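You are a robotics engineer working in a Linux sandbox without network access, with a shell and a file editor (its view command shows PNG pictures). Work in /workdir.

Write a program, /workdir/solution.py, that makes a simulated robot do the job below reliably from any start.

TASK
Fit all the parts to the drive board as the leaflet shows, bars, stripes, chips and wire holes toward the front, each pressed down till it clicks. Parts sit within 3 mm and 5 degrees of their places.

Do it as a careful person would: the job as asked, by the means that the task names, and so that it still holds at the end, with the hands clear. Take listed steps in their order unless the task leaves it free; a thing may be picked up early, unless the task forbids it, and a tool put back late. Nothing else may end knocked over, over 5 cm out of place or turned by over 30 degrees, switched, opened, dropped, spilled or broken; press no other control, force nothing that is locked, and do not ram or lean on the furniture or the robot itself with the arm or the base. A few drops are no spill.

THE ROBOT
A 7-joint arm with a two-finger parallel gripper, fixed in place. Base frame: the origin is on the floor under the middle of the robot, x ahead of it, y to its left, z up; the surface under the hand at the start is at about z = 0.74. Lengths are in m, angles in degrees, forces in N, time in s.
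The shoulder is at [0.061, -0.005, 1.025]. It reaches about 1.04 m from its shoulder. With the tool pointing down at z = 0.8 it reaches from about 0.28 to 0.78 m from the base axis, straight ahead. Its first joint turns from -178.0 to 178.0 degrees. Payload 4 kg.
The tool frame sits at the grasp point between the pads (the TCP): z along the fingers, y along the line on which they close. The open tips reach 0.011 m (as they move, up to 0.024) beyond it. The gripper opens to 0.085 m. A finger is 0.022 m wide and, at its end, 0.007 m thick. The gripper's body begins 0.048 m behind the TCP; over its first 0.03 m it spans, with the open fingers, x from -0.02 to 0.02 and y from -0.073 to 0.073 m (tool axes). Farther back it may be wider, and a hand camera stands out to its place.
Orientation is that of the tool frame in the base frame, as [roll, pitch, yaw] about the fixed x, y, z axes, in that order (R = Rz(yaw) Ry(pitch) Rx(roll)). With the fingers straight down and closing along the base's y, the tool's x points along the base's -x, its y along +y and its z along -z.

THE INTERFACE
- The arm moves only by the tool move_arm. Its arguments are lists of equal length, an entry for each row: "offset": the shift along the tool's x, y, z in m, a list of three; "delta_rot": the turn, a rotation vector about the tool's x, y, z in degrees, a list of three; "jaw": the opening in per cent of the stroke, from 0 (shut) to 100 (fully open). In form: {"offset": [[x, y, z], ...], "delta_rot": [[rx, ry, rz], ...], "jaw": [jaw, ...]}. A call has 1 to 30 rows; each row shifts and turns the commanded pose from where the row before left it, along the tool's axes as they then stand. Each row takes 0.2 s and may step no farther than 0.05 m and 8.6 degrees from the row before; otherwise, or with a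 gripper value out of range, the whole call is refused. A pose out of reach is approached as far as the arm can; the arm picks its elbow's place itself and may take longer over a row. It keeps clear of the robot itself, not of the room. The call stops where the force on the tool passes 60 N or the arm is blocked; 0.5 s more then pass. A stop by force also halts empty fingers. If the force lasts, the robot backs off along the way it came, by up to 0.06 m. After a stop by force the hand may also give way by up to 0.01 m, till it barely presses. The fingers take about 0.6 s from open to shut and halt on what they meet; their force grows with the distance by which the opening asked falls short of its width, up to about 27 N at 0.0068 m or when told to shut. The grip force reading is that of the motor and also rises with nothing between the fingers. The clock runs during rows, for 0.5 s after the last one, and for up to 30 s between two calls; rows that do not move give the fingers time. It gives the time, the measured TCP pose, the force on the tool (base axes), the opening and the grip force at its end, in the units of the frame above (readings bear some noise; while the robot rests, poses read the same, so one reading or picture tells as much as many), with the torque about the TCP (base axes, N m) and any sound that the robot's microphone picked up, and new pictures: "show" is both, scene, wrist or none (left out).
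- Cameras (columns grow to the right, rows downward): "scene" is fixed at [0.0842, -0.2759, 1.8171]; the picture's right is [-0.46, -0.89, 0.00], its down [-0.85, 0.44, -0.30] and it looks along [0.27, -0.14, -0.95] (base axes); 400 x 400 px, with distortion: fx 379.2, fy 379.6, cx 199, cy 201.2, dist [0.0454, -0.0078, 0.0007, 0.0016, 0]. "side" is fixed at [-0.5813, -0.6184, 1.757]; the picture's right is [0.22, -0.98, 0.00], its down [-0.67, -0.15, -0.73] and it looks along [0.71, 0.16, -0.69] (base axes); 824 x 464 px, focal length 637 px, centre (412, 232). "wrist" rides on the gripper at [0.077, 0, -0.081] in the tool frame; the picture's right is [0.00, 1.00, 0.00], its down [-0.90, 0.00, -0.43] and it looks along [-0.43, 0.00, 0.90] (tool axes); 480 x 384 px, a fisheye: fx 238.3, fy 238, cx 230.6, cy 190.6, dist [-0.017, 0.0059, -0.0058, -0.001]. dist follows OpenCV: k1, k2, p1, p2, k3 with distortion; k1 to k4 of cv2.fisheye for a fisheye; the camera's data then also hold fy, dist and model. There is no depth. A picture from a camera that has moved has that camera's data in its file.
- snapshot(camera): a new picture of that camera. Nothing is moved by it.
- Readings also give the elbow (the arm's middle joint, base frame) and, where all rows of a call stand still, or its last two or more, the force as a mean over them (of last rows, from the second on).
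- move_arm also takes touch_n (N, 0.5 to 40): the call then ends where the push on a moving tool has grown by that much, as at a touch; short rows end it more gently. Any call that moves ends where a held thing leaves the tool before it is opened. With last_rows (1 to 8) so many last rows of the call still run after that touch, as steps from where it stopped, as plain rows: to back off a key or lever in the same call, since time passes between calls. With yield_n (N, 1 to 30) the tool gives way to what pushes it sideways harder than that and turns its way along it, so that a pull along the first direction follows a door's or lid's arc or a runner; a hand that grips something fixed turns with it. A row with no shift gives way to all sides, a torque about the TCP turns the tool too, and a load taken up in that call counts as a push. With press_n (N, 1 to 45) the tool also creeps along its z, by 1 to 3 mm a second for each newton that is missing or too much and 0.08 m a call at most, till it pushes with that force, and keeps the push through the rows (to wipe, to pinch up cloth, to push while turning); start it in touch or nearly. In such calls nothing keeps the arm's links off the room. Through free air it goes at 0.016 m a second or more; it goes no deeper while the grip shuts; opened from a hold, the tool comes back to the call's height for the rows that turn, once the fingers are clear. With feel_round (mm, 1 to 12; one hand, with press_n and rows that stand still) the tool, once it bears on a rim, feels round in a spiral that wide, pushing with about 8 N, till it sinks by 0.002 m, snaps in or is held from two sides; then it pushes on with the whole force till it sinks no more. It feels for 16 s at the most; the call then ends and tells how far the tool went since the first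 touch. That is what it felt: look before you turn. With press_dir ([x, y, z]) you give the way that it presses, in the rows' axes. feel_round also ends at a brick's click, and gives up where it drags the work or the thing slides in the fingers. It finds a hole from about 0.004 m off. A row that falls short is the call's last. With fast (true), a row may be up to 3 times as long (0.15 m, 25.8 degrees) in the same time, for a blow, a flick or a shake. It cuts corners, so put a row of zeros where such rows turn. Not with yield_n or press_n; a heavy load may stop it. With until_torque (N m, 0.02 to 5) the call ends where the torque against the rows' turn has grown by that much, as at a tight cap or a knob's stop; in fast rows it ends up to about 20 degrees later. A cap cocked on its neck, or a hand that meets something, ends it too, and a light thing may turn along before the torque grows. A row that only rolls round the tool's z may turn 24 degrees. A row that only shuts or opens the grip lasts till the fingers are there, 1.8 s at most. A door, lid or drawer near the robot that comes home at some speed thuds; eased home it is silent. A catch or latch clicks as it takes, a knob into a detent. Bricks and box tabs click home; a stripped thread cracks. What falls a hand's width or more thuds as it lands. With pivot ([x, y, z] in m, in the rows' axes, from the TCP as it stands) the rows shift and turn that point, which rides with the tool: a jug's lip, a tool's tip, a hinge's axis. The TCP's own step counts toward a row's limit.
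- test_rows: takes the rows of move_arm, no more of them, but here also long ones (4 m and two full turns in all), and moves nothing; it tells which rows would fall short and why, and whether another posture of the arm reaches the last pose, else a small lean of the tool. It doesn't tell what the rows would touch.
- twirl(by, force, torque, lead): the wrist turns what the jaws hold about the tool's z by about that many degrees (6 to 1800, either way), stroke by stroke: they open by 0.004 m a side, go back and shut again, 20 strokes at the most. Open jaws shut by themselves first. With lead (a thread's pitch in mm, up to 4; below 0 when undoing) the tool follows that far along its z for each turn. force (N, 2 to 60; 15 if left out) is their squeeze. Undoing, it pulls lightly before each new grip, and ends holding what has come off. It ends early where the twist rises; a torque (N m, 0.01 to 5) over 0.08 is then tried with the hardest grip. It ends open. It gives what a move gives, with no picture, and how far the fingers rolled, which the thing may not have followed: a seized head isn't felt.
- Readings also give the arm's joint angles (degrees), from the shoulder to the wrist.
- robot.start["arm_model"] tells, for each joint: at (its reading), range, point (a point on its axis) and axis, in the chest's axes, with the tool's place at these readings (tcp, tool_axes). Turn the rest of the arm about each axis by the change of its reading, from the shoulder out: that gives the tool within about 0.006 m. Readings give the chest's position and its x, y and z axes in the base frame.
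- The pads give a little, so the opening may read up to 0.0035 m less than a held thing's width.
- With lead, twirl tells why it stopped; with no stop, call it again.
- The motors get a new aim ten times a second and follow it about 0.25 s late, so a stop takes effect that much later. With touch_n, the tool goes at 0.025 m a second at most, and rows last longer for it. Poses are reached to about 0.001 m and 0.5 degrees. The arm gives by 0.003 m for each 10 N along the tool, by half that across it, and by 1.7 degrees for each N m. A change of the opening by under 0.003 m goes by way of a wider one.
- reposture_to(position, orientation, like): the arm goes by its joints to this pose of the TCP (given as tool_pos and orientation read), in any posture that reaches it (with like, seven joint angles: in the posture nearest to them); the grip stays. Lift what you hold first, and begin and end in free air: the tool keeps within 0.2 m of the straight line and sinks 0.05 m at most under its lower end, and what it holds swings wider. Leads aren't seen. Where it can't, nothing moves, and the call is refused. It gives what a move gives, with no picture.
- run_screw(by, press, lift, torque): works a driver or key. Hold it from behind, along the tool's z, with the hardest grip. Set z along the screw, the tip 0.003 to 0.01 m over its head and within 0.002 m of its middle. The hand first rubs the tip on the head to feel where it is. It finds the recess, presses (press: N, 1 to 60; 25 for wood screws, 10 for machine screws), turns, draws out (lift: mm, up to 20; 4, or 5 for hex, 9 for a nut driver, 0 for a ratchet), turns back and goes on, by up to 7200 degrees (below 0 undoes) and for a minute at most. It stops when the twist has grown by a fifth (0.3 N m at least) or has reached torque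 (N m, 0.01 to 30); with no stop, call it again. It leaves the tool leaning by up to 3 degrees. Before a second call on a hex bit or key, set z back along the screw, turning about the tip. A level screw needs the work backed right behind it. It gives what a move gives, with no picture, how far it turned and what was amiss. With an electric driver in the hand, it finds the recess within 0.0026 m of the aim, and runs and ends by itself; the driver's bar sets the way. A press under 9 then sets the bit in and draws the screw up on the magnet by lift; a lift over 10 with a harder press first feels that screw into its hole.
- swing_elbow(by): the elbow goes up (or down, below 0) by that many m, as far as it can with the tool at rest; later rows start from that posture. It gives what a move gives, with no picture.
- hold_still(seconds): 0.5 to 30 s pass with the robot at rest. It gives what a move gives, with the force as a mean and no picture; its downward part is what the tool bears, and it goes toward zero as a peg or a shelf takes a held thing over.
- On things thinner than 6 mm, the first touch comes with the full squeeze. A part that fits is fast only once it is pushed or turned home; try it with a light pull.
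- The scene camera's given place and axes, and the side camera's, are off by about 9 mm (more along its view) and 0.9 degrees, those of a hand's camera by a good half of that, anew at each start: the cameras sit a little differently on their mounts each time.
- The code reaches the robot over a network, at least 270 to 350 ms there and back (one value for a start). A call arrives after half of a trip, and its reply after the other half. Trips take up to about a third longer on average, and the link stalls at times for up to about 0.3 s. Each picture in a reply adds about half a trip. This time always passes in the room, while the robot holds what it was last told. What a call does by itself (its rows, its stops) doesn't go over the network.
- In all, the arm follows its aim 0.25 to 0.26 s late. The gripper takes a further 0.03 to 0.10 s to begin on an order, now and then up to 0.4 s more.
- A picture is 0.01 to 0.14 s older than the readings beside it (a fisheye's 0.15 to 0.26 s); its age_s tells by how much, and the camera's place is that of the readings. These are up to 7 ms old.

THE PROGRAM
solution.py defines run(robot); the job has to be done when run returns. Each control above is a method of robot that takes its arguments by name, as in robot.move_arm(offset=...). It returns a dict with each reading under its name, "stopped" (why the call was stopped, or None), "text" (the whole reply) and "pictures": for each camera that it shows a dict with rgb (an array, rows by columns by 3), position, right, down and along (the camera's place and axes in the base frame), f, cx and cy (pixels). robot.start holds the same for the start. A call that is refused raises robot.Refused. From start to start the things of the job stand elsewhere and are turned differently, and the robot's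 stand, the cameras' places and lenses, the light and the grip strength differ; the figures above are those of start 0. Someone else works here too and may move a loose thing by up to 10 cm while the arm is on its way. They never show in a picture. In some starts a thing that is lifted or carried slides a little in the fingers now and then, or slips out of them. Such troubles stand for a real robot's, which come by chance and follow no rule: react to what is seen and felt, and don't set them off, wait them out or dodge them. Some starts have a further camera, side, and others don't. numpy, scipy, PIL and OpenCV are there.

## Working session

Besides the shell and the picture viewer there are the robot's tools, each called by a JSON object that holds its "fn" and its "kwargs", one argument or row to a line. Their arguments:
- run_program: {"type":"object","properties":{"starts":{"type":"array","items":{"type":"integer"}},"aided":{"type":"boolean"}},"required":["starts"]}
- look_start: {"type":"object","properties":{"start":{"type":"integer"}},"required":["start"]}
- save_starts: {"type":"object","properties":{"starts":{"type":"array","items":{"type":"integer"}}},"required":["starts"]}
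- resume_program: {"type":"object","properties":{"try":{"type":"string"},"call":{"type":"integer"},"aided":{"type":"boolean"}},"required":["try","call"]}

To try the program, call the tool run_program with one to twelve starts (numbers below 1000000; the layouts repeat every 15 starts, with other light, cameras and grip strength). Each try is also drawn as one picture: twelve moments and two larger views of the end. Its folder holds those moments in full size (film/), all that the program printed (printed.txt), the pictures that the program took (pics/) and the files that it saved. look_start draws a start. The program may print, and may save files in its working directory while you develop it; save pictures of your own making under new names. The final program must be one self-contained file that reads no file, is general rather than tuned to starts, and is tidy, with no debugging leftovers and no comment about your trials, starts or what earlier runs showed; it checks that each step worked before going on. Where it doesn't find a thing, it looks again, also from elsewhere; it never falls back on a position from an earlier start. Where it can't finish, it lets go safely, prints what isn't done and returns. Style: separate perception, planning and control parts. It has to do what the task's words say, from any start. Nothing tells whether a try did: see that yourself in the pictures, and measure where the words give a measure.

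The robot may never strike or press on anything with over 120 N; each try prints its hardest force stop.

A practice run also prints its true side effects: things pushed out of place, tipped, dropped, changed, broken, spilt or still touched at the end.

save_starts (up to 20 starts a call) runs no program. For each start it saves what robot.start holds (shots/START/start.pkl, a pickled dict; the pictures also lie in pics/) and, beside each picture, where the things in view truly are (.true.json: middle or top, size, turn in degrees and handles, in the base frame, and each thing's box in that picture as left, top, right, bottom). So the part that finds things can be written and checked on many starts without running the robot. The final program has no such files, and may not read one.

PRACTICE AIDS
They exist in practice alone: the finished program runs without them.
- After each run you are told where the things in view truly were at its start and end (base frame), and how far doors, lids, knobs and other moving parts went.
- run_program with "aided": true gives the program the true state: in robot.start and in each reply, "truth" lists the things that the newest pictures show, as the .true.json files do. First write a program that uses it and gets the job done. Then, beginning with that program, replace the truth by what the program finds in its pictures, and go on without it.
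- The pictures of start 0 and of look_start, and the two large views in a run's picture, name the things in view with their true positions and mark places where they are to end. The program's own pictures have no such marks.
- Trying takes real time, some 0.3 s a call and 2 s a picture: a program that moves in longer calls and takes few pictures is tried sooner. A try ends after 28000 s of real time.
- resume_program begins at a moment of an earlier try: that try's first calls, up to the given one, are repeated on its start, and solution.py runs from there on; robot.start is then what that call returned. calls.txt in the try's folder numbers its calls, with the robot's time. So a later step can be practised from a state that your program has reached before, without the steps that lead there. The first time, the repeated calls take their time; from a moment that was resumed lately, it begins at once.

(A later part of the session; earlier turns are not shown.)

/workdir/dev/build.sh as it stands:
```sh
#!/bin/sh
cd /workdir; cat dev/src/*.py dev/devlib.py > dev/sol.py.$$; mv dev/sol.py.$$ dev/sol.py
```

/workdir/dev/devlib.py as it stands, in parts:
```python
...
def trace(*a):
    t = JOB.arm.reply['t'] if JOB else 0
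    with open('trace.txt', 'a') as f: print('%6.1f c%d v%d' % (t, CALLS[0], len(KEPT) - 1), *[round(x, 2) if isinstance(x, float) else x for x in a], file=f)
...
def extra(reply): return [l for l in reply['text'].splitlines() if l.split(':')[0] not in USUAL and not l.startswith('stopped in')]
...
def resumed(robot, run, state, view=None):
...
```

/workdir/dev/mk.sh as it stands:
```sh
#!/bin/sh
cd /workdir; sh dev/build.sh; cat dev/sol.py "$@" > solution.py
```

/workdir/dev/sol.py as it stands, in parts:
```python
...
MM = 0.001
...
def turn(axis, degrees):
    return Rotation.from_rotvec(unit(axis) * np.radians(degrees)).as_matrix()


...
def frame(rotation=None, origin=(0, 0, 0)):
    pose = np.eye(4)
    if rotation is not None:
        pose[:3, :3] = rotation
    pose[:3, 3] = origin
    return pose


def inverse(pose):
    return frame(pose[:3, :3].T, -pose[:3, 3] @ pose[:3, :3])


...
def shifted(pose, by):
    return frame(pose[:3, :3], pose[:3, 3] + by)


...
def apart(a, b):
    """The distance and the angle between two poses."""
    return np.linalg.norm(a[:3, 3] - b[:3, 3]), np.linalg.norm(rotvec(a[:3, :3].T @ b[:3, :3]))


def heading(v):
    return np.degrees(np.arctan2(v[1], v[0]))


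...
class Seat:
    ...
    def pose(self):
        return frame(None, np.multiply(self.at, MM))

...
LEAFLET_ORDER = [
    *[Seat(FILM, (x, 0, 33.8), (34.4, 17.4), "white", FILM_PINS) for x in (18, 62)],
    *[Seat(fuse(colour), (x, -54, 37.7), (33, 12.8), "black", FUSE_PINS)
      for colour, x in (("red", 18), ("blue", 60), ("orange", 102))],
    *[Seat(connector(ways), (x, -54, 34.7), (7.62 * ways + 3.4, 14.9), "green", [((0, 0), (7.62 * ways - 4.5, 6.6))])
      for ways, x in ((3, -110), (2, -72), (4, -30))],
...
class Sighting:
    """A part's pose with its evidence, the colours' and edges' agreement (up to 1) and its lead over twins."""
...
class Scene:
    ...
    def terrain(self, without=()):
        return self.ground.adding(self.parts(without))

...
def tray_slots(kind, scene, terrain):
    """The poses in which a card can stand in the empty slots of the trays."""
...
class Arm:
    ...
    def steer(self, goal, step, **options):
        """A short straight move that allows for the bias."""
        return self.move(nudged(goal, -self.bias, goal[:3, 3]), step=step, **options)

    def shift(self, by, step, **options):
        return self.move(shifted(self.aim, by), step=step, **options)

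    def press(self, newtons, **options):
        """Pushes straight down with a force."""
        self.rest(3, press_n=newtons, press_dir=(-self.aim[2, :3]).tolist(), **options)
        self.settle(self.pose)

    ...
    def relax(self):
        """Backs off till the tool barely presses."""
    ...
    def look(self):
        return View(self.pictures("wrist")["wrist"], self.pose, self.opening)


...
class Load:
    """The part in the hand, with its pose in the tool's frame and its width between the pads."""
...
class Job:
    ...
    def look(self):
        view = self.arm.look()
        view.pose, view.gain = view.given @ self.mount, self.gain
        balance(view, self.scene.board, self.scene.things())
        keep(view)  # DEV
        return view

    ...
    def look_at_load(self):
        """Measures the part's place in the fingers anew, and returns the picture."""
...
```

```bash
cd /workdir; cat /tmp/s11_card.out | cut -c1-600; grep -v " see \|board seen\| held \|unwind" runs/028_start1000/trace.txt | cut -c1-170 | head -130
```

```text
20 [('022_start102', ['miss relay'])]
   0.0 c0 v-1 spot [ 464.2 -403.4] -135.5 0.75
  38.9 c21 v4 board [ 458.3 -402.7  740. ] -134.9 [ 0.6 -5.7 -6.4] [ 0.1  0.2 -0.6] 0.81
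  94.8 c61 v14 parts 19 of 19 sought ['film capacitor', 'film capacitor', 'red fuse', 'blue fuse']
  94.8 c61 v14 ===== drop 0 red card None 25
 137.6 c69 v16 take red card x w40 lean 8>8 gaps 6.0 6.0 cost 0.9 FINAL
 153.1 c78 v17 grasp False [-0.3 -0.1  0.1][-0.1 -0.2  0.1] [-0.5 -0.8 -0.2]
 154.8 c79 v17 closed 39.6 40.0 [0.1 0.1 0.2] 33.4
 157.6 c81 v17 lifted 39.6 [0.2 0.1 0.1] []
 171.3 c88 v17 lost None [0.5 0.  0.8] 0.2
 189.8 c101 v20 parts 19 of 19 sought ['red card']
 189.8 c101 v20 TRUTH {'name': 'red card', 'centre': [0.518, 0.027, 0.743], 'size': [0.04, 0.007, 0.047], 'yaw': -33.0, 'tilt': 91, 'foot_top_z': [0.739, 0.747]}
 202.8 c109 v22 TRUTH {'name': 'red card', 'centre': [0.518, 0.027, 0.743], 'size': [0.04, 0.007, 0.047], 'yaw': -33.0, 'tilt': 91, 'foot_top_z': [0.739, 0.747]}
 202.8 c109 v22 plan red card x w40 lean -45>46 gaps 6.0 6.0 cost 12.6 
 221.8 c118 v23 grasp False [-0.   0.2  0.6][0.2 0.1 0.2] [-0.1 -0.3  0.3]
 223.7 c119 v23 felt True [ 0.9 -0.  -3.2] [ 0.2  0.1 -0.3]
 226.4 c121 v23 closed 39.9 40.0 [-0.   0.1  0.2] 33.6
 229.3 c123 v23 lifted 39.9 [ 0.1  0.2 -0. ] []
 244.2 c131 v24 slot 0 True 0.08 8.29 [-0.7  0.8  0.9]
 249.4 c134 v24 slot 1 True 0.36 1.49 [-1.  -0.6  1. ]
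 249.4 c134 v24 put True [0.3 0.8 1.5] [-1.  -0.6  1. ]
 267.1 c146 v26 TRUTH {'name': 'red card', 'centre': [0.32, -0.588, 0.774], 'size': [0.04, 0.007, 0.047], 'yaw': 45.0, 'tilt': 0, 'foot_top_z': [0.751, 0.798]}
 267.1 c146 v26 RECOVERED
 267.1 c146 v26 ===== drop 1 purple card (-0.3, -0.03, 0) 25
 282.6 c154 v28 take purple card x w40 lean 8>8 gaps 6.0 6.0 cost 0.9 FINAL
 299.2 c163 v29 grasp False [ 0.4  0.9 -0.7][ 0.   0.1 -0.3] [-0.4  0.1 -0.4]
 300.9 c164 v29 closed 40.0 40.0 [0.1 0.1 0.2] 33.6
 303.8 c166 v29 lifted 40.0 [ 0.1 -0.2 -0.3] []
 316.6 c173 v29 lost None [ 0.6 -0.2  0.9] 0.0
 334.4 c186 v32 parts 19 of 19 sought ['purple card']
 334.4 c186 v32 TRUTH {'name': 'purple card', 'centre': [0.644, -0.202, 0.761], 'size': [0.04, 0.007, 0.047], 'yaw': -6.0, 'tilt': 91, 'foot_top_z': [0.757, 0.765]}
 347.9 c194 v34 TRUTH {'name': 'purple card', 'centre': [0.644, -0.202, 0.761], 'size': [0.04, 0.007, 0.047], 'yaw': -6.0, 'tilt': 91, 'foot_top_z': [0.757, 0.765]}
 347.9 c194 v34 plan purple card x w40 lean -31>60 gaps 6.0 6.0 cost 12.0 
 364.5 c203 v35 grasp False [ 0.6 -0.7 -0.7][0.  0.2 0. ] [-0.1  0.1  0.6]
 366.6 c204 v35 felt True [-0.3 -0.1 -2.7] [0.  0.4 0.3]
 369.3 c206 v35 closed 40.0 40.0 [ 0.1 -0.4  0.4] 34.5
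 372.2 c208 v35 lifted 40.0 [-0.  -0.2 -0.3] []
 386.2 c216 v36 slot 0 True 0.5 1.19 [-0.2  0.2  1.2]
 386.2 c216 v36 put True [-0.8 -0.   1.2] [-0.2  0.2  1.2]
 419.7 c232 v38 TRUTH {'name': 'purple card', 'centre': [0.654, -0.216, 0.774], 'size': [0.04, 0.007, 0.047], 'yaw': 42.0, 'tilt': 0, 'foot_top_z': [0.751, 0.798]}
 419.7 c232 v38 RECOVERED
 419.7 c232 v38 ===== drop 2 red card (0.3, 0.0, 0) 25
 433.1 c240 v40 take red card y w2 lean -1>-0 gaps 6.0 6.0 cost 1.0 FINAL
 451.9 c249 v41 grasp False [ 1.6  0.3 -1.7][-0.2 -0.1  0.1] [-0.2  0.1  0.5]
 453.6 c250 v41 closed 1.9 2.0 [-0.2 -0.1 -0. ] 27.0
 456.5 c252 v41 lifted 1.9 [ 0.2 -0.3 -0.2] []
 469.1 c259 v41 lost None [ 0.2 -0.6  0.9] 0.1
 489.0 c272 v44 parts 19 of 19 sought ['red card']
 489.0 c272 v44 TRUTH {'name': 'red card', 'centre': [0.248, -0.587, 0.761], 'size': [0.04, 0.007, 0.047], 'yaw': 178.0, 'tilt': 91, 'foot_top_z': [0.757, 0.765]}
 508.7 c281 v46 TRUTH {'name': 'red card', 'centre': [0.248, -0.587, 0.761], 'size': [0.04, 0.007, 0.047], 'yaw': 178.0, 'tilt': 91, 'foot_top_z': [0.757, 0.765]}
 508.7 c281 v46 plan red card x w40 lean -45>46 gaps 6.0 6.0 cost 12.6 
 524.8 c290 v47 grasp False [ 0.3  0.4 -1.2][-0.1 -0.3  0.2] [0.3 1.1 1.1]
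 526.6 c291 v47 felt False [-0.3  0.4 -3.1] [0.6 0.2 0.6]
 528.3 c292 v47 closed 40.1 40.0 [-0.8  0.9  3.1] 33.3
 531.2 c294 v47 lifted 40.1 [ 0.1  0.  -0.2] []
 548.1 c303 v48 slot 0 True -0.1 5.54 [ 1.   0.6 -0.4]
 553.5 c306 v48 slot 1 True 1.17 -0.46 [ 0.9 -0.4  0.3]
 553.5 c306 v48 put True [-0.6  1.1 -0.5] [ 0.9 -0.4  0.3]
 571.5 c318 v50 TRUTH {'name': 'red card', 'centre': [0.318, -0.587, 0.774], 'size': [0.04, 0.007, 0.047], 'yaw': 46.0, 'tilt': 0, 'foot_top_z': [0.751, 0.798]}
 571.5 c318 v50 RECOVERED
 571.5 c318 v50 ===== drop 3 purple card (0.03, 0.02, 0) -20
 587.7 c326 v52 take purple card y w2 lean -0>0 gaps 6.0 6.0 cost 1.0 FINAL
 601.2 c335 v53 grasp False [-0.   0.1  0.2][-0.2 -0.2  0.2] [0.  0.8 0.5]
 602.9 c336 v53 closed 1.5 2.0 [-0.7  0.5  0.2] 27.1
 605.8 c338 v53 lifted 1.5 [ 0.1 -0.1 -0.1] []
 616.7 c345 v53 lost None [ 0.5 -0.4  0.9] 0.2
 641.2 c359 v56 parts 19 of 19 sought ['purple card']
 641.2 c359 v56 TRUTH {'name': 'purple card', 'centre': [0.462, -0.398, 0.777], 'size': [0.04, 0.007, 0.047], 'yaw': -29.0, 'tilt': 94, 'foot_top_z': [0.771, 0.782]}
 655.8 c367 v58 TRUTH {'name': 'purple card', 'centre': [0.462, -0.398, 0.777], 'size': [0.04, 0.007, 0.047], 'yaw': -29.0, 'tilt': 94, 'foot_top_z': [0.771, 0.782]}
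 655.8 c367 v58 plan purple card x w40 lean -34>60 gaps 6.0 6.0 cost 6.8 
 671.8 c376 v59 grasp False [0.  0.5 1.7][-0.1 -0.2 -0. ] [0.6 0.3 0. ]
 673.6 c377 v59 felt False [ 0.3 -0.5 -4.2] [-0.7  0.   1.1]
 675.2 c378 v59 closed 40.2 40.0 [0.2 1.2 3.8] 33.5
 678.1 c380 v59 lifted 40.2 [0.  0.  0.1] []
 710.3 c397 v62 parts 19 of 19 sought ['purple card']
 710.3 c397 v62 >> Setback the purple card slipped out of the fingers
 724.1 c405 v64 TRUTH {'name': 'purple card', 'centre': [0.537, -0.361, 0.776], 'size': [0.04, 0.007, 0.047], 'yaw': -45.0, 'tilt': 90, 'foot_top_z': [0.771, 0.781]}
 724.1 c405 v64 plan purple card x w40 lean -49>42 gaps 6.0 6.0 cost 13.5 
 740.5 c414 v65 grasp False [-0.4 -0.1 -1.3][0.  0.  0.1] [-0.6 -0.3  0.3]
 742.3 c415 v65 felt False [-0.3  0.3 -2.4] [0.2 1.1 1.7]
 743.9 c416 v65 closed 0.1 40.0 [ 5.4 -4.2  3.9] 24.1
 747.4 c418 v65 >> Setback the fingers missed the purple card
 762.7 c427 v67 TRUTH {'name': 'purple card', 'centre': [0.537, -0.37, 0.775], 'size': [0.04, 0.007, 0.047], 'yaw': -47.0, 'tilt': 90, 'foot_top_z': [0.771, 0.778]}
 762.7 c427 v67 plan purple card x w40 lean 47>-42 gaps 6.0 6.0 cost 13.1 
 779.1 c436 v68 grasp False [-0.4 -0.6  0.8][-0.2  0.2  0.1] [0.5 0.8 0.1]
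 781.1 c437 v68 felt True [-0.1 -0.7 -3.2] [-0.1  0.2  0.1]
 783.8 c439 v68 closed 40.1 40.0 [-0.   0.1  0.9] 33.5
 786.7 c441 v68 lifted 40.1 [-0.1 -0.   0.1] []
 804.2 c450 v69 slot 0 True -0.32 4.23 [-0.2  0.4 -0.8]
 808.4 c453 v69 slot 1 True 0.06 6.93 [-0.8  0.8  0.7]
 812.2 c456 v69 slot -1 True -0.75 7.83 [ 0.6 -0.4  0.8]
 816.4 c459 v69 slot 0.5 True 0.03 6.13 [0.7 1.7 0.1]
 821.2 c462 v69 slot -0.5 True -0.36 3.13 [ 0.6 -2.3 -1.1]
 821.2 c462 v69 put True [0.3 0.7 3.1] [ 0.6 -2.3 -1.1]
 856.5 c479 v72 TRUTH {'name': 'purple card', 'centre': [0.653, -0.215, 0.774], 'size': [0.04, 0.007, 0.047], 'yaw': -140.0, 'tilt': 0, 'foot_top_z': [0.751, 0.798]}
 856.5 c479 v72 RECOVERED
 856.5 c479 v72 ===== fit fooled 11
 871.5 c487 v74 plan red card y w2 lean 0>-0 gaps 6.0 6.0 cost 1.0 FINAL
 890.9 c496 v75 grasp False [-0.5 -1.1  0. ][ 0.4  0.1 -0.6] [ 0.  -0.3 -0.1]
 892.6 c497 v75 closed 1.6 2.0 [-0.7  0.4  0. ] 27.0
 895.5 c499 v75 lifted 1.6 [ 0.  -0.  -0.2] []
 908.9 c506 v76 early 5.37
 911.7 c508 v76 down True [-1.2 -1.   7.4][-0.2 -0.2  0.1] [-0.1  0.3  0.4] False
 921.8 c509 v76 pressed 3: it sank and bears again, or is h [-0.8 -7.8  1.3] [-1.1  1.6  7.9] False ['the tool went since the first touch: [0.0002, -0.0069, -0.0058]']
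 933.8 c518 v77 down True [-0.8 -0.7 12.3][ 0.2  0.  -0.2] [-1.2  1.1  0.6] False
 943.3 c519 v77 sound heard: snap
 943.3 c519 v77 pressed 3: it sank and bears again, or is h [1.8 4.1 5.7] [-1.5  1.5  8. ] True ['the tool went since the first touch: [0.0024, 0.0046, -0.0065]', 'heard:
 943.3 c519 v77 press [ 390.3 -486.4  824.5] [-1.5  1.5  8. ] True
 948.2 c522 v77 left [ 0.3 -0.1 -0.1] True
 949.2 c523 v78 confirm at [104.  12.  57.] tilt 0 col 0.00 edge 0.71 top 2561 front 242 moved [2.8 2.5 6.4][-0.2 -0.3  0.7]
 963.4 c529 v79 confirm at [108.  12.  50.] tilt 1 col 0.12 edge 0.65 top 5967 front 871 moved [0.5 0.1 0. ][-0.8  0.   0.3]
 963.4 c529 v79 ===== fit fooled 12
 983.9 c538 v81 plan purple card x w40 lean 8>8 gaps 6.0 6.0 cost 0.9 FINAL
1002.0 c547 v82 grasp False [ 0.1  0.8 -0.6][-0.3  0.1 -0. ] [-0.4  0.2 -0.5]
1003.6 c548 v82 closed 39.9 40.0 [-0.   0.3  0.1] 33.9
1006.5 c550 v82 lifted 39.9 [0.2 0.2 0.1] []
1014.9 c555 v83 >> Setback: the purple card has slid too far in the fingers.
1024.3 c561 v83 slot 0 True 0.39 15.08 [ 0.   0.2 -0.5]
1028.7 c564 v83 slot 1 True 0.46 15.18 [ 0.3 -0.2  0.4]
1032.8 c567 v83 slot -1 True -0.6 13.78 [ 0.  -0.3  0. ]
1036.9 c570 v83 slot 0.5 True 0.67 15.28 [ 0.4 -0.2  0.6]
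1040.9 c573 v83 slot -0.5 True -0.32 14.68 [-0.1  1.   0.5]
1044.8 c576 v83 slot 2 True 1.59 15.28 [0.2 0.3 1.1]
1048.8 c579 v83 slot -2 True -1.45 14.98 [0.5 0.8 0.2]
1052.8 c582 v83 slot 1.5 True 1.02 15.08 [ 0.4 -0.1  0.7]
1056.8 c585 v83 slot -1.5 True -1.17 15.18 [ 0.2 -0.3  0.1]
1061.0 c588 v83 slot 3 True 3.43 15.28 [-1.   0.3  0.6]
1065.1 c591 v83 slot -3 True -3.43 15.28 [0.  0.5 1. ]
1069.1 c594 v83 slot 4 True 5.19 15.28 [ 0.4 -0.2  0.4]
1073.5 c597 v83 slot -4 True -4.49 15.08 [ 0.2 -1.   0.1]
1074.5 c598 v83 >> Setback: the purple card does not go into the tray's slot.
```

```bash
cd /workdir; grep -v " see \|board seen\| held \|unwind\| slot [-0-9.]* \|grasp \|lifted\|closed" runs/028_start1000/trace.txt | cut -c1-170 | sed -n '62,100p'; for s in 1003 1007 1008; do echo == $s; grep "=====\|>>\|RECOV\|LOST\|early\|confirm" runs/028_start$s/trace.txt | cut -c1-130 | head -42; done
```

```text
 933.8 c518 v77 down True [-0.8 -0.7 12.3][ 0.2  0.  -0.2] [-1.2  1.1  0.6] False
 943.3 c519 v77 sound heard: snap
 943.3 c519 v77 pressed 3: it sank and bears again, or is h [1.8 4.1 5.7] [-1.5  1.5  8. ] True ['the tool went since the first touch: [0.0024, 0.0046, -0.0065]', 'heard:
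 943.3 c519 v77 press [ 390.3 -486.4  824.5] [-1.5  1.5  8. ] True
 948.2 c522 v77 left [ 0.3 -0.1 -0.1] True
 949.2 c523 v78 confirm at [104.  12.  57.] tilt 0 col 0.00 edge 0.71 top 2561 front 242 moved [2.8 2.5 6.4][-0.2 -0.3  0.7]
 963.4 c529 v79 confirm at [108.  12.  50.] tilt 1 col 0.12 edge 0.65 top 5967 front 871 moved [0.5 0.1 0. ][-0.8  0.   0.3]
 963.4 c529 v79 ===== fit fooled 12
 983.9 c538 v81 plan purple card x w40 lean 8>8 gaps 6.0 6.0 cost 0.9 FINAL
1014.9 c555 v83 >> Setback: the purple card has slid too far in the fingers.
1074.5 c598 v83 >> Setback: the purple card does not go into the tray's slot.
1107.8 c622 v83 put True [-0.6  1.4  8.1] [0.4 0.5 0.7]
1126.1 c634 v85 plan purple card x w40 lean 8>8 gaps 6.0 6.0 cost 0.9 FINAL
1156.7 c651 v87 >> Setback: the purple card has slid too far in the fingers.
1217.0 c694 v87 >> Setback: the purple card does not go into the tray's slot.
1273.6 c737 v87 >> Setback: the purple card does not go into the tray's slot.
1330.5 c780 v87 >> Setback: the purple card does not go into the tray's slot.
1387.3 c823 v87 >> Setback: the purple card does not go into the tray's slot.
1443.5 c866 v87 >> Setback: the purple card does not go into the tray's slot.
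1500.8 c909 v87 >> Setback: the purple card does not go into the tray's slot.
1558.1 c952 v87 >> Setback: the purple card does not go into the tray's slot.
1615.2 c995 v87 >> Setback: the purple card does not go into the tray's slot.
1672.1 c1038 v87 >> Setback: the purple card does not go into the tray's slot.
1729.3 c1081 v87 >> Setback: the purple card does not go into the tray's slot.
1786.2 c1124 v87 >> Setback: the purple card does not go into the tray's slot.
1786.2 c1124 v87 CRASH Traceback (most recent call last):
  File "solution.py", line 2917, in run
    try: job.fit(LEAFLET_ORDER[n])
         ~~~~~~~^^^^^^^^^^^^^^^^^^
  File "solution.py", line 2756, in fit
    raise DeadEnd(f"the {seat.kind.name} could not be fitted")
<run_path>.DeadEnd: the purple card could not be fitted

== 1003
  93.3 c61 v14 ===== drop 0 red card None 25
 290.1 c157 v26 RECOVERED
 290.1 c157 v26 ===== drop 1 purple card (-0.3, -0.03, 0) 25
 447.1 c249 v38 RECOVERED
 447.1 c249 v38 ===== drop 2 red card (0.3, 0.0, 0) 25
 640.4 c349 v50 RECOVERED
 640.4 c349 v50 ===== drop 3 purple card (0.03, 0.02, 0) -20
 744.6 c410 v59 >> Setback the fingers missed the purple card
 781.5 c431 v62 >> Setback the fingers missed the purple card
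 861.7 c484 v68 RECOVERED
 861.7 c484 v68 ===== fit fooled 11
 912.5 c511 v72 early 6.19
 928.9 c518 v73 confirm at [106.  13.  53.] tilt 1 col 0.00 edge 0.64 top 2172 front 428 moved [0.7 1.7 3.2][-0.6 -0.7 -0. ]
 943.0 c524 v74 confirm at [108.  13.  50.] tilt 1 col 0.07 edge 0.63 top 6046 front 1285 moved [ 0.6  0.2 -0.2][ 0.1 -0.6 -0.5]
 950.5 c528 v75 confirm at [108.  12.  51.] tilt 0 col -0.00 edge 0.64 top 9411 front 1617 moved [0.2 0.1 0.5][-0.1  0.3 -0.2]
 958.4 c532 v76 confirm at [108.  12.  51.] tilt 0 col 0.21 edge 0.64 top 14639 front 4313 moved [0.2 0.2 0.6][-0.2  0.4 -0.2]
 958.4 c532 v76 ===== fit fooled 12
1005.1 c557 v80 >> Setback: the purple card has slid too far in the fingers.
1065.9 c600 v80 >> Setback: the purple card does not go into the tray's slot.
1122.1 c643 v80 >> Setback: the purple card does not go into the tray's slot.
1179.0 c686 v80 >> Setback: the purple card does not go into the tray's slot.
1235.3 c729 v80 >> Setback: the purple card does not go into the tray's slot.
1291.9 c772 v80 >> Setback: the purple card does not go into the tray's slot.
1347.0 c815 v80 >> Setback: the purple card does not go into the tray's slot.
1402.9 c858 v80 >> Setback: the purple card does not go into the tray's slot.
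1459.0 c901 v80 >> Setback: the purple card does not go into the tray's slot.
1515.1 c944 v80 >> Setback: the purple card does not go into the tray's slot.
1571.5 c987 v80 >> Setback: the purple card does not go into the tray's slot.
1626.9 c1030 v80 >> Setback: the purple card does not go into the tray's slot.
1683.2 c1073 v80 >> Setback: the purple card does not go into the tray's slot.
1740.1 c1116 v80 >> Setback: the purple card does not go into the tray's slot.
== 1007
  95.0 c62 v14 ===== drop 0 purple card None 25
 275.3 c153 v26 RECOVERED
 275.3 c153 v26 ===== drop 1 red card (-0.3, -0.03, 0) 25
 483.2 c272 v42 RECOVERED
 483.2 c272 v42 ===== drop 2 purple card (0.3, 0.0, 0) 25
 651.1 c363 v54 RECOVERED
 651.1 c363 v54 ===== drop 3 red card (0.03, 0.02, 0) -20
 860.1 c481 v69 RECOVERED
 860.1 c481 v69 ===== fit fooled 11
 903.1 c507 v73 >> Setback: the red card has slid too far in the fingers.
 962.4 c550 v73 >> Setback: the red card does not go into the tray's slot.
1019.1 c593 v73 >> Setback: the red card does not go into the tray's slot.
1074.7 c636 v73 >> Setback: the red card does not go into the tray's slot.
1129.9 c679 v73 >> Setback: the red card does not go into the tray's slot.
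1184.5 c722 v73 >> Setback: the red card does not go into the tray's slot.
1239.6 c765 v73 >> Setback: the red card does not go into the tray's slot.
1293.9 c808 v73 >> Setback: the red card does not go into the tray's slot.
1348.8 c851 v73 >> Setback: the red card does not go into the tray's slot.
1403.3 c894 v73 >> Setback: the red card does not go into the tray's slot.
1457.7 c937 v73 >> Setback: the red card does not go into the tray's slot.
1512.3 c980 v73 >> Setback: the red card does not go into the tray's slot.
1566.2 c1023 v73 >> Setback: the red card does not go into the tray's slot.
1619.9 c1066 v73 >> Setback: the red card does not go into the tray's slot.
1619.9 c1066 v73 ===== fit fooled 12
1673.5 c1109 v73 >> Setback: the red card does not go into the tray's slot.
1727.2 c1152 v73 >> Setback: the red card does not go into the tray's slot.
1781.8 c1195 v73 >> Setback: the red card does not go into the tray's slot.
1836.2 c1238 v73 >> Setback: the red card does not go into the tray's slot.
1890.0 c1281 v73 >> Setback: the red card does not go into the tray's slot.
1945.7 c1325 v73 >> Setback: the red card does not go into the tray's slot.
2001.8 c1369 v73 >> Setback: the red card does not go into the tray's slot.
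2055.3 c1412 v73 >> Setback: the red card does not go into the tray's slot.
2109.3 c1455 v73 >> Setback: the red card does not go into the tray's slot.
2162.5 c1498 v73 >> Setback: the red card does not go into the tray's slot.
2215.5 c1541 v73 >> Setback: the red card does not go into the tray's slot.
2269.8 c1584 v73 >> Setback: the red card does not go into the tray's slot.
2324.0 c1627 v73 >> Setback: the red card does not go into the tray's slot.
2379.2 c1671 v73 >> Setback: the red card does not go into the tray's slot.
== 1008
 108.2 c62 v14 ===== drop 0 red card None 25
 289.0 c148 v26 RECOVERED
 289.0 c148 v26 ===== drop 1 purple card (-0.3, -0.03, 0) 25
 469.9 c256 v36 >> Setback the purple card does not go into the tray's slot
 529.4 c299 v36 >> Setback the purple card does not go into the tray's slot
 589.8 c342 v36 >> Setback the purple card does not go into the tray's slot
 651.8 c385 v36 >> Setback the purple card does not go into the tray's slot
 713.4 c428 v36 >> Setback the purple card does not go into the tray's slot
 773.5 c471 v36 >> Setback the purple card does not go into the tray's slot
 773.5 c471 v36 LOST
 773.5 c471 v36 ===== drop 2 red card (0.3, 0.0, 0) 25
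1008.9 c585 v46 >> Setback the red card does not go into the tray's slot
1073.6 c629 v46 >> Setback the red card does not go into the tray's slot
1135.1 c672 v46 >> Setback the red card does not go into the tray's slot
1197.3 c715 v46 >> Setback the red card does not go into the tray's slot
1258.9 c758 v46 >> Setback the red card does not go into the tray's slot
1298.6 c785 v48 RECOVERED
1298.6 c785 v48 ===== fit fooled 11
1360.0 c814 v52 >> Setback: the red card has slid too far in the fingers.
1425.4 c857 v52 >> Setback: the red card does not go into the tray's slot.
1486.0 c900 v52 >> Setback: the red card does not go into the tray's slot.
1545.8 c943 v52 >> Setback: the red card does not go into the tray's slot.
1605.0 c986 v52 >> Setback: the red card does not go into the tray's slot.
1664.7 c1029 v52 >> Setback: the red card does not go into the tray's slot.
1724.5 c1072 v52 >> Setback: the red card does not go into the tray's slot.
1785.5 c1115 v52 >> Setback: the red card does not go into the tray's slot.
1845.3 c1158 v52 >> Setback: the red card does not go into the tray's slot.
1905.5 c1201 v52 >> Setback: the red card does not go into the tray's slot.
1965.8 c1244 v52 >> Setback: the red card does not go into the tray's slot.
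2036.4 c1289 v56 >> Setback: the red card is not where it was.
2089.5 c1315 v60 >> Setback: the red card has slid too far in the fingers.
2152.3 c1358 v60 >> Setback: the red card does not go into the tray's slot.
```

```bash
cd /workdir; grep -v "unwind" runs/028_start1008/trace.txt | cut -c1-190 | sed -n '/===== drop 1/,/===== fit/p' | awk 'NR<=36 || /plan|closed|put|TRUTH|drop/' | head -70; cat dev/src/80_arm.py
```

```text
 289.0 c148 v26 ===== drop 1 purple card (-0.3, -0.03, 0) 25
 297.1 c152 v27 see purple card 1 at [-287.   26.   35.] tilt 0 col 0.83 edge 0.68 top 7559 front 2327 moved [ 0.1  0.2 -1.4][  -0.3   -1.1 -179.4]
 304.2 c156 v28 see purple card 2 at [-287.   26.   35.] tilt 0 col 0.68 edge 0.68 top 15903 front 2826 moved [ 0.   0.1 -0.1][-0.  -0.2 -0. ]
 304.2 c156 v28 take purple card x w40 lean 8>8 gaps 6.0 6.0 cost 1.0 FINAL
 314.3 c161 v29 see purple card 3 at [-287.   26.   35.] tilt 0 col 0.72 edge 0.70 top 21455 front 4981 moved [ 0.1  0.  -0.1][-0.   0.1 -0. ]
 321.3 c165 v29 grasp False [-0.3 -0.3 -0.8][-0.2  0.3 -0. ] [0.2 0.4 1. ]
 323.0 c166 v29 closed 39.9 40.0 [-0.1  0.   0. ] 23.9
 326.0 c168 v29 lifted 39.9 [-0.  -0.2 -0.1] []
 337.3 c175 v29 lost None [ 0.7 -0.1  0.9] 0.1
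 357.9 c188 v32 parts 19 of 19 sought ['purple card']
 357.9 c188 v32 TRUTH {'name': 'purple card', 'centre': [0.688, -0.101, 0.761], 'size': [0.04, 0.007, 0.047], 'yaw': -81.0, 'tilt': 91, 'foot_top_z': [0.757, 0.765]}
 364.4 c192 v33 see purple card 1 at [-275.  -50.   21.] tilt 91 flat col 0.89 edge 0.85 top 4305 front 6030 moved [ 0.5 -0.  -0.1][-0.   0.   0.2]
 376.1 c197 v34 see purple card 2 at [-275.  -51.   21.] tilt 91 flat col 0.88 edge 0.78 top 9372 front 12275 moved [-0.2  0.3  0.1][ 0.  -0.  -0.1]
 376.1 c197 v34 TRUTH {'name': 'purple card', 'centre': [0.688, -0.101, 0.761], 'size': [0.04, 0.007, 0.047], 'yaw': -81.0, 'tilt': 91, 'foot_top_z': [0.757, 0.765]}
 376.1 c197 v34 plan purple card x w40 lean 53>-39 gaps 6.0 6.0 cost 12.5 
 386.9 c202 v35 see purple card 3 at [-275.  -51.   21.] tilt 91 flat col 0.83 edge 0.84 top 13362 front 15578 moved [-0.1 -0.1 -0. ][-0.   0.   0.1]
 394.2 c206 v35 grasp False [-0.  -0.5  0.1][-0.  -0.3  0. ] [-0.5  1.  -0.4]
 396.5 c207 v35 felt True [ 1.3 -0.  -2.7] [0.4 0.1 0.7]
 399.3 c209 v35 closed 39.9 40.0 [ 0.2 -0.2  0.4] 24.7
 402.4 c211 v35 lifted 39.9 [-0.1 -0.1 -0.2] []
 411.9 c216 v36 held 0.76 [ 0.2  1.1 -0.4][0.  0.4 0.5]
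 417.0 c219 v36 slot 0 True -0.12 7.56 [ 0.  -0.9  0.2]
 421.0 c222 v36 slot 1 True 0.95 7.56 [ 0.8 -0.1  1.1]
 425.3 c225 v36 slot -1 True -2.23 7.46 [-0.1 -0.6  0.7]
 429.6 c228 v36 slot 0.5 True -0.48 7.66 [-0.3 -1.3  0.2]
 433.5 c231 v36 slot -0.5 True -0.38 7.46 [ 0.6 -0.1  1.8]
 437.6 c234 v36 slot 2 True 2.29 7.46 [ 0.  -0.2  1. ]
 442.0 c237 v36 slot -2 True -2.01 7.26 [-0.8 -0.5 -0.1]
 446.3 c240 v36 slot 1.5 True 1.61 7.26 [ 1.  -0.4  0.8]
 450.6 c243 v36 slot -1.5 True -1.66 6.66 [0.5 0.3 1.1]
 455.2 c246 v36 slot 3 True 2.97 7.66 [0.4 0.4 0.6]
 459.6 c249 v36 slot -3 True -3.04 7.76 [0.4 0.1 0.9]
 464.0 c252 v36 slot 4 True 4.14 7.46 [-0.1  0.1 -0.1]
 468.8 c255 v36 slot -4 True -3.58 7.66 [ 0.5 -0.2  0.3]
 469.9 c256 v36 >> Setback the purple card does not go into the tray's slot
 477.8 c262 v36 slot 0 True -0.66 7.36 [-0.7  0.   0.3]
 773.5 c471 v36 ===== drop 2 red card (0.3, 0.0, 0) 25
 827.2 c493 v39 closed 39.9 40.0 [-1.3 -1.3  1.1] 24.6
 875.4 c517 v42 TRUTH {'name': 'red card', 'centre': [0.304, -0.515, 0.761], 'size': [0.04, 0.007, 0.047], 'yaw': -154.0, 'tilt': 91, 'foot_top_z': [0.757, 0.765]}
 916.5 c527 v44 TRUTH {'name': 'red card', 'centre': [0.304, -0.515, 0.761], 'size': [0.04, 0.007, 0.047], 'yaw': -154.0, 'tilt': 91, 'foot_top_z': [0.757, 0.765]}
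 916.5 c527 v44 plan red card x w40 lean -37>54 gaps 6.0 6.0 cost 14.3 
 936.9 c538 v45 closed 39.9 40.0 [-0.4  0.1  2. ] 24.9
1280.4 c773 v46 put True [-0.9 -0.4  4.1] [-1.1 -1.3 -0.5]
1298.6 c785 v48 TRUTH {'name': 'red card', 'centre': [0.751, -0.146, 0.774], 'size': [0.04, 0.007, 0.047], 'yaw': 42.0, 'tilt': 0, 'foot_top_z': [0.751, 0.798]}


# =============================================================================
# Control: the arm
# =============================================================================

class Arm:
    """The robot's controls in terms of poses in the base frame.

    The aim is the commanded pose, and the bias is the twist by which the tool has lately come to rest off it.
    """

    def __init__(self, robot):
        self.robot = robot
        self.kinematics = Kinematics(robot.start)
        self.jaw = STROKE
        self.clicked, self.pops = False, []
        self.note(robot.start)
        self.aim, self.bias = self.pose, np.zeros(6)

    def note(self, reply):
        self.reply = reply
        self.pose = frame(Rotation.from_euler("xyz", reply["orientation"], degrees=True).as_matrix(),
                          reply["tool_pos"])
        self.joints = np.array(reply["joint angles"])
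        self.opening = max(reply["grip_width"], 0.0)
        self.force = np.array(reply.get("mean force", reply["force"]))
        self.stopped = reply["stopped"]
        sounds = " ".join(line for line in reply["text"].splitlines() if line.startswith("heard"))
        for sound in re.findall("snap|click|pop", sounds):
            self.clicked = sound != "pop"
            if not self.clicked:
                self.pops.append(self.pose[:3, 3])
        if sounds: trace('sound', sounds)  # DEV

    def settle(self, aim, trust=1.0):
        """Takes a pose for the commanded one, and learns from how far the tool rests off it."""
        miss = np.r_[(self.pose - aim)[:3, 3], np.radians(rotvec(self.pose[:3, :3] @ aim[:3, :3].T))]
        self.aim, self.bias = aim, trust * miss + (1 - trust) * self.bias

    def near(self, pose):
        distance, angle = apart(pose, self.pose)
        return distance < 0.01 and angle < 5

    def rows(self, path, step, swing=8.0):
        """Rows that lead the commanded pose through the poses of the path."""
        offsets, rotations, pose = [], [], self.aim
        for goal in path:
            distance, angle = apart(pose, goal)
            count = int(max(distance / step, angle / swing)) + 1
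            for following in [between(pose, goal, (row + 1) / count) for row in range(count)]:
                change = inverse(pose) @ following
                offsets.append(change[:3, 3].tolist())
                rotations.append(rotvec(change[:3, :3]).tolist())
                pose = following
        return offsets, rotations

    def send(self, offsets, rotations, **options):
        """Runs rows; False if the arm was stopped or fell short."""
        for first in range(0, len(offsets), 30):
            chunk = slice(first, first + 30)
            self.note(self.robot.move_arm(offset=offsets[chunk], delta_rot=rotations[chunk],
                                          jaw=[100 * self.jaw / STROKE] * len(offsets[chunk]), **options))
            if self.stopped or "out of reach" in self.reply["text"]:
                return False
        return True

    def rest(self, rows, **options):
        still = [[0, 0, 0]] * rows
        if not self.send(still, still, **options):
            self.settle(self.pose)

    def move(self, *path, step=0.04, **options):
        """Moves through the poses; False if the arm was stopped or didn't get there."""
        start, goal = self.aim, path[-1]
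        if self.send(*self.rows(path, step), **options):
            if not self.near(goal):
                self.rest(3)
                trace('lag', offset(self.pose, goal, np.eye(3), np.zeros(3)), self.joints)  # DEV
            if self.near(goal):
                self.settle(goal, np.clip(apart(start, goal)[0] / 0.03, 0.6, 1))
            else:
                self.settle(self.pose)
            return True
        if "row's line" in self.reply["text"]:
            line = (goal - start)[:3, 3]
            share = (self.pose - start)[:3, 3] @ line / (line @ line + 1e-12)
            self.settle(between(start, goal, np.clip(share, 0, 1)))
        else:
            self.settle(self.pose)
        return not self.stopped and self.near(goal)

    def steer(self, goal, step, **options):
        """A short straight move that allows for the bias."""
        return self.move(nudged(goal, -self.bias, goal[:3, 3]), step=step, **options)

    def shift(self, by, step, **options):
        return self.move(shifted(self.aim, by), step=step, **options)

    def press(self, newtons, **options):
        """Pushes straight down with a force."""
        self.rest(3, press_n=newtons, press_dir=(-self.aim[2, :3]).tolist(), **options)
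        self.settle(self.pose)

    def press_till_click(self, newtons):
        """Pushes down, and gives way to the side load that makes a part bind."""
        for _ in range(4):
            if not self.clicked:
                self.press(newtons)
            trace('press', self.pose[:3, 3] / MM, self.force, self.clicked)  # DEV
            aside = self.force * (1, 1, 0)
            if self.clicked or np.linalg.norm(aside) < 1.5:
                break
            self.shift(aside * 0.22 * MM, 0.002)

    def relax(self):
        """Backs off till the tool barely presses."""
        for _ in range(4):
            self.rest(2)
            if self.force[2] < 2.0:
                break
            self.shift(self.force * (0.15, 0.15, 0.42) * MM, 0.004)
            self.settle(self.pose)

    def raise_elbow(self):
        self.note(self.robot.swing_elbow(by=0.3))

    def can_follow(self, path):
        offsets, rotations = self.rows(path[:-3:1 + len(path) // 24] + path[-3:], step=1.0, swing=90.0)
        try:
            reply = self.robot.test_rows(offset=offsets, delta_rot=rotations, jaw=[100] * len(offsets))
        except self.robot.Refused:
            return False
        self.tested = reply["text"]  # DEV
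        return "would fall short" not in reply

    def set_jaw(self, opening):
        self.jaw = float(np.clip(opening, 0, STROKE))
        self.rest(3)

    def swing(self, pose, like):
        """Goes to the pose by the joints; False if that was refused or stopped."""
        angles = Rotation.from_matrix(pose[:3, :3]).as_euler("xyz", degrees=True)
        try:
            self.note(self.robot.reposture_to(position=pose[:3, 3].tolist(), orientation=angles.tolist(),
                                              like=like.tolist()))
        except self.robot.Refused:
            trace('swing refused', self.joints, like)  # DEV
            return False
        self.settle(self.pose if self.stopped else pose)
        return not self.stopped

    def pictures(self, cameras):
        """New pictures, taken at rest."""
        self.rest(1, show=cameras)
        return self.reply["pictures"]

    def look(self):
        return View(self.pictures("wrist")["wrist"], self.pose, self.opening)
```

```bash
cd /workdir; cat >> dev/devlib.py <<'EOF'
def with_load(job, run, view):
    name, grip, width = pickle.load(open('/workdir/runs/%s/views/%03d.pkl' % (run, view), 'rb'))['scene']['load']
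    kind = {s.kind.name: s.kind for s in LEAFLET_ORDER}[name]
    job.load = Load(Sighting(kind, job.arm.pose @ grip, 0, 1, 1), grip, width); job.arm.jaw = 0
def truly(job, name):
    T = job.arm.reply.get('truth', [])
    for t in T if isinstance(T, list) else T.get('things', []):
        if name.split()[0] in t['name'] and 'card' in t['name']: trace('TRUTH', {k: v for k, v in t.items() if k not in ('box', 'handles', 'size')})
EOF
cat > dev/x7.py <<'EOF'

def run(robot):
    job = resumed(robot, '028_start1008', 0, 36); with_load(job, '028_start1008', 36)
    arm, load = job.arm, job.load
    job.look_at_load(); truly(job, 'purple')
    slots = tray_slots(load.part.kind, job.scene, job.scene.terrain())
    goal = min(slots, key=lambda s: sum(np.multiply(apart(s, arm.pose @ load.grip), (1000, 1))))
    trace('goal', goal[:3, 3] / MM, heading(goal[:3, 0]), heading((arm.pose @ load.grip)[:3, 0]))
    for twist, aside in ((0, 0), (0, 1.5), (0, -2), (2, 0), (-2, 0)):
        tool = goal @ frame(turn(Z, twist), aside * MM * Y) @ inverse(load.grip)
        for height, step in ((0.016, 0.005), (0.010, 0.004), (-0.002, 0.0012)):
            if not arm.steer(shifted(tool, height * Z), step, touch_n=2): break
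        trace('touch', twist, aside, (arm.pose - tool)[:3, 3] @ goal[:3, :3] / MM, arm.force)
        arm.press(10, feel_round=4)
        trace('felt', (arm.stopped or '')[15:90], (arm.pose - tool)[:3, 3] @ goal[:3, :3] / MM, arm.force, extra(arm.reply)[1:])
        arm.relax(); job.look(); truly(job, 'purple')
        arm.shift((tool[2, 3] + 0.02 - arm.pose[2, 3]) * Z, 0.004)
        job.look_at_load()
EOF
sh dev/mk.sh dev/x7.py; sed -n '213,220p' runs/028_start1008/calls.txt | cut -c1-150
```

```text
213 404.3 s test_rows
214 409.6 s move_arm
215 410.8 s move_arm
216 411.9 s move_arm
217 413.7 s move_arm
218 414.9 s move_arm
219 417.0 s move_arm
220 418.1 s move_arm
```

{"fn": "resume_program", "kwargs": {
  "try": "028_start1008",
  "call": 216,
  "aided": true
}}

```text
start 1008: the program ran to its end; ended at 587 s after 72 calls; force stops 0; side effects: drive card purple is still touched; picture: runs/029_start1008/film.png
truly, at the start (base frame, m): film capacitor middle [0.415, -0.255, 0.747], turned 34.0 degrees; film capacitor middle [0.588, -0.107, 0.747], turned -125.0 degrees; red fuse middle [0.153, -0.513, 0.744], turned 61.0 degrees; blue fuse middle [0.564, -0.003, 0.744], turned -170.0 degrees; orange fuse middle [0.425, -0.495, 0.744], turned -156.0 degrees; three-way connector middle [0.266, -0.697, 0.752], turned 40.0 degrees; two-way connector middle [0.363, -0.282, 0.752], turned -106.0 degrees; four-way connector middle [0.863, -0.303, 0.752], turned 171.0 degrees; cube relay middle [0.51, -0.183, 0.756], turned 36.0 degrees; cube relay middle [0.221, -0.429, 0.756], turned 23.0 degrees; cube relay middle [0.869, -0.087, 0.756], turned 147.0 degrees; red card middle [0.394, -0.542, 0.774], turned -138.0 degrees; purple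 card middle [0.75, -0.146, 0.774], turned -138.0 degrees; ring inductor middle [0.783, 0.003, 0.759], turned 82.0 degrees; power module middle [0.792, -0.192, 0.763], turned -138.0 degrees; round capacitor middle [0.667, -0.212, 0.764], turned -61.0 degrees
truly, at the end (base frame, m): film capacitor middle [0.415, -0.255, 0.747], turned 34.0 degrees; film capacitor middle [0.588, -0.107, 0.747], turned -125.0 degrees; red fuse middle [0.153, -0.513, 0.744], turned 61.0 degrees; blue fuse middle [0.564, -0.003, 0.744], turned -170.0 degrees; orange fuse middle [0.425, -0.495, 0.744], turned -156.0 degrees; three-way connector middle [0.266, -0.697, 0.752], turned 40.0 degrees; two-way connector middle [0.363, -0.282, 0.752], turned -106.0 degrees; four-way connector middle [0.863, -0.303, 0.752], turned 171.0 degrees; cube relay middle [0.51, -0.183, 0.756], turned 36.0 degrees; cube relay middle [0.221, -0.429, 0.756], turned 23.0 degrees; cube relay middle [0.869, -0.087, 0.756], turned 147.0 degrees; red card middle [0.394, -0.541, 0.774], turned 42.0 degrees; purple card middle [0.752, -0.129, 0.798], turned 38.0 degrees; ring inductor middle [0.783, 0.003, 0.759], turned 82.0 degrees; power module middle [0.792, -0.192, 0.763], turned -138.0 degrees; round capacitor middle [0.667, -0.212, 0.764], turned -61.0 degrees
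```

```bash
cd /workdir; cut -c1-260 runs/029_start1008/trace.txt
```

```text
 413.6 c1 v0 held 0.77 [ 0.3  1.2 -0.4][0.  0.4 0.5]
 413.6 c1 v0 TRUTH {'name': 'purple card', 'centre': [0.751, -0.147, 0.803], 'yaw': 39.0, 'tilt': 2, 'foot_top_z': [0.779, 0.827]}
 413.6 c1 v0 goal [ 751.  -145.5  758. ] 42.07 41.45
 418.8 c4 v0 touch 0 0 [0.7 0.3 7.7] [0.1 0.1 0.8]
 436.4 c5 v0 felt  [6.1 5.4 5.6] [-0.6 -1.3  7.8] ['the tool went since the first touch: [0.0006, 0.0075, -0.0018]']
 446.0 c13 v1 TRUTH {'name': 'purple card', 'centre': [0.749, -0.136, 0.78], 'yaw': 36.0, 'tilt': 18, 'foot_top_z': [0.757, 0.804]}
 449.0 c15 v2 held 0.60 [-0.4 -0.2  0.2][0.  0.2 0.1]
 454.1 c18 v2 touch 0 1.5 [-0.2 -0.2  6.1] [-0.8 -0.7  0.3]
 471.6 c19 v2 felt  [6.  1.3 2.6] [-0.5 -0.6  7.8] ['the tool went since the first touch: [0.0036, 0.0056, -0.0033]']
 482.4 c28 v3 TRUTH {'name': 'purple card', 'centre': [0.747, -0.144, 0.778], 'yaw': 38.0, 'tilt': 34, 'foot_top_z': [0.756, 0.8]}
 485.7 c30 v4 held 0.48 [ 2.1 -0.7 -0.1][ 0.  -0.  -0.1]
 491.6 c33 v4 touch 0 -2 [-0.1  0.4  1. ] [0.6 0.  0.6]
 509.1 c34 v4 felt  [2.  1.2 0.2] [-1.  -0.9  7.8] ['the tool went since the first touch: [0.0008, 0.0022, -0.0003]']
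 518.6 c42 v5 TRUTH {'name': 'purple card', 'centre': [0.749, -0.148, 0.778], 'yaw': 39.0, 'tilt': 36, 'foot_top_z': [0.756, 0.799]}
 521.8 c44 v6 held 0.56 [ 0.1 -0.1  0.2][ 0.  -0.1 -0.1]
 527.6 c47 v6 touch 2 0 [0.1 0.3 0.4] [-0.1 -0.1  0.4]
 540.5 c48 v6 felt  [ 3.6 10.8  0.2] [-0.2 -1.6  7.8] ['the tool went since the first touch: [-0.0046, 0.0101, 0.0]']
 550.2 c56 v7 TRUTH {'name': 'purple card', 'centre': [0.748, -0.126, 0.777], 'yaw': 41.0, 'tilt': 36, 'foot_top_z': [0.756, 0.799]}
 553.4 c58 v8 held 0.54 [ 0.1 -0.   0.1][ 0.  -0.  -0.1]
 559.8 c61 v8 touch -2 0 [-0.2  0.4  0.3] [ 0.6 -0.8  0.1]
 572.4 c62 v8 felt  [5.3 8.6 0.2] [-1.3 -1.5  7.9] ['the tool went since the first touch: [-0.0015, 0.0097, 0.0]']
 583.7 c70 v9 TRUTH {'name': 'purple card', 'centre': [0.751, -0.13, 0.778], 'yaw': 38.0, 'tilt': 36, 'foot_top_z': [0.756, 0.799]}
 587.1 c72 v10 held 0.48 [-0.2  0.3  0.2][ 0.  -0.  -0.1]
```

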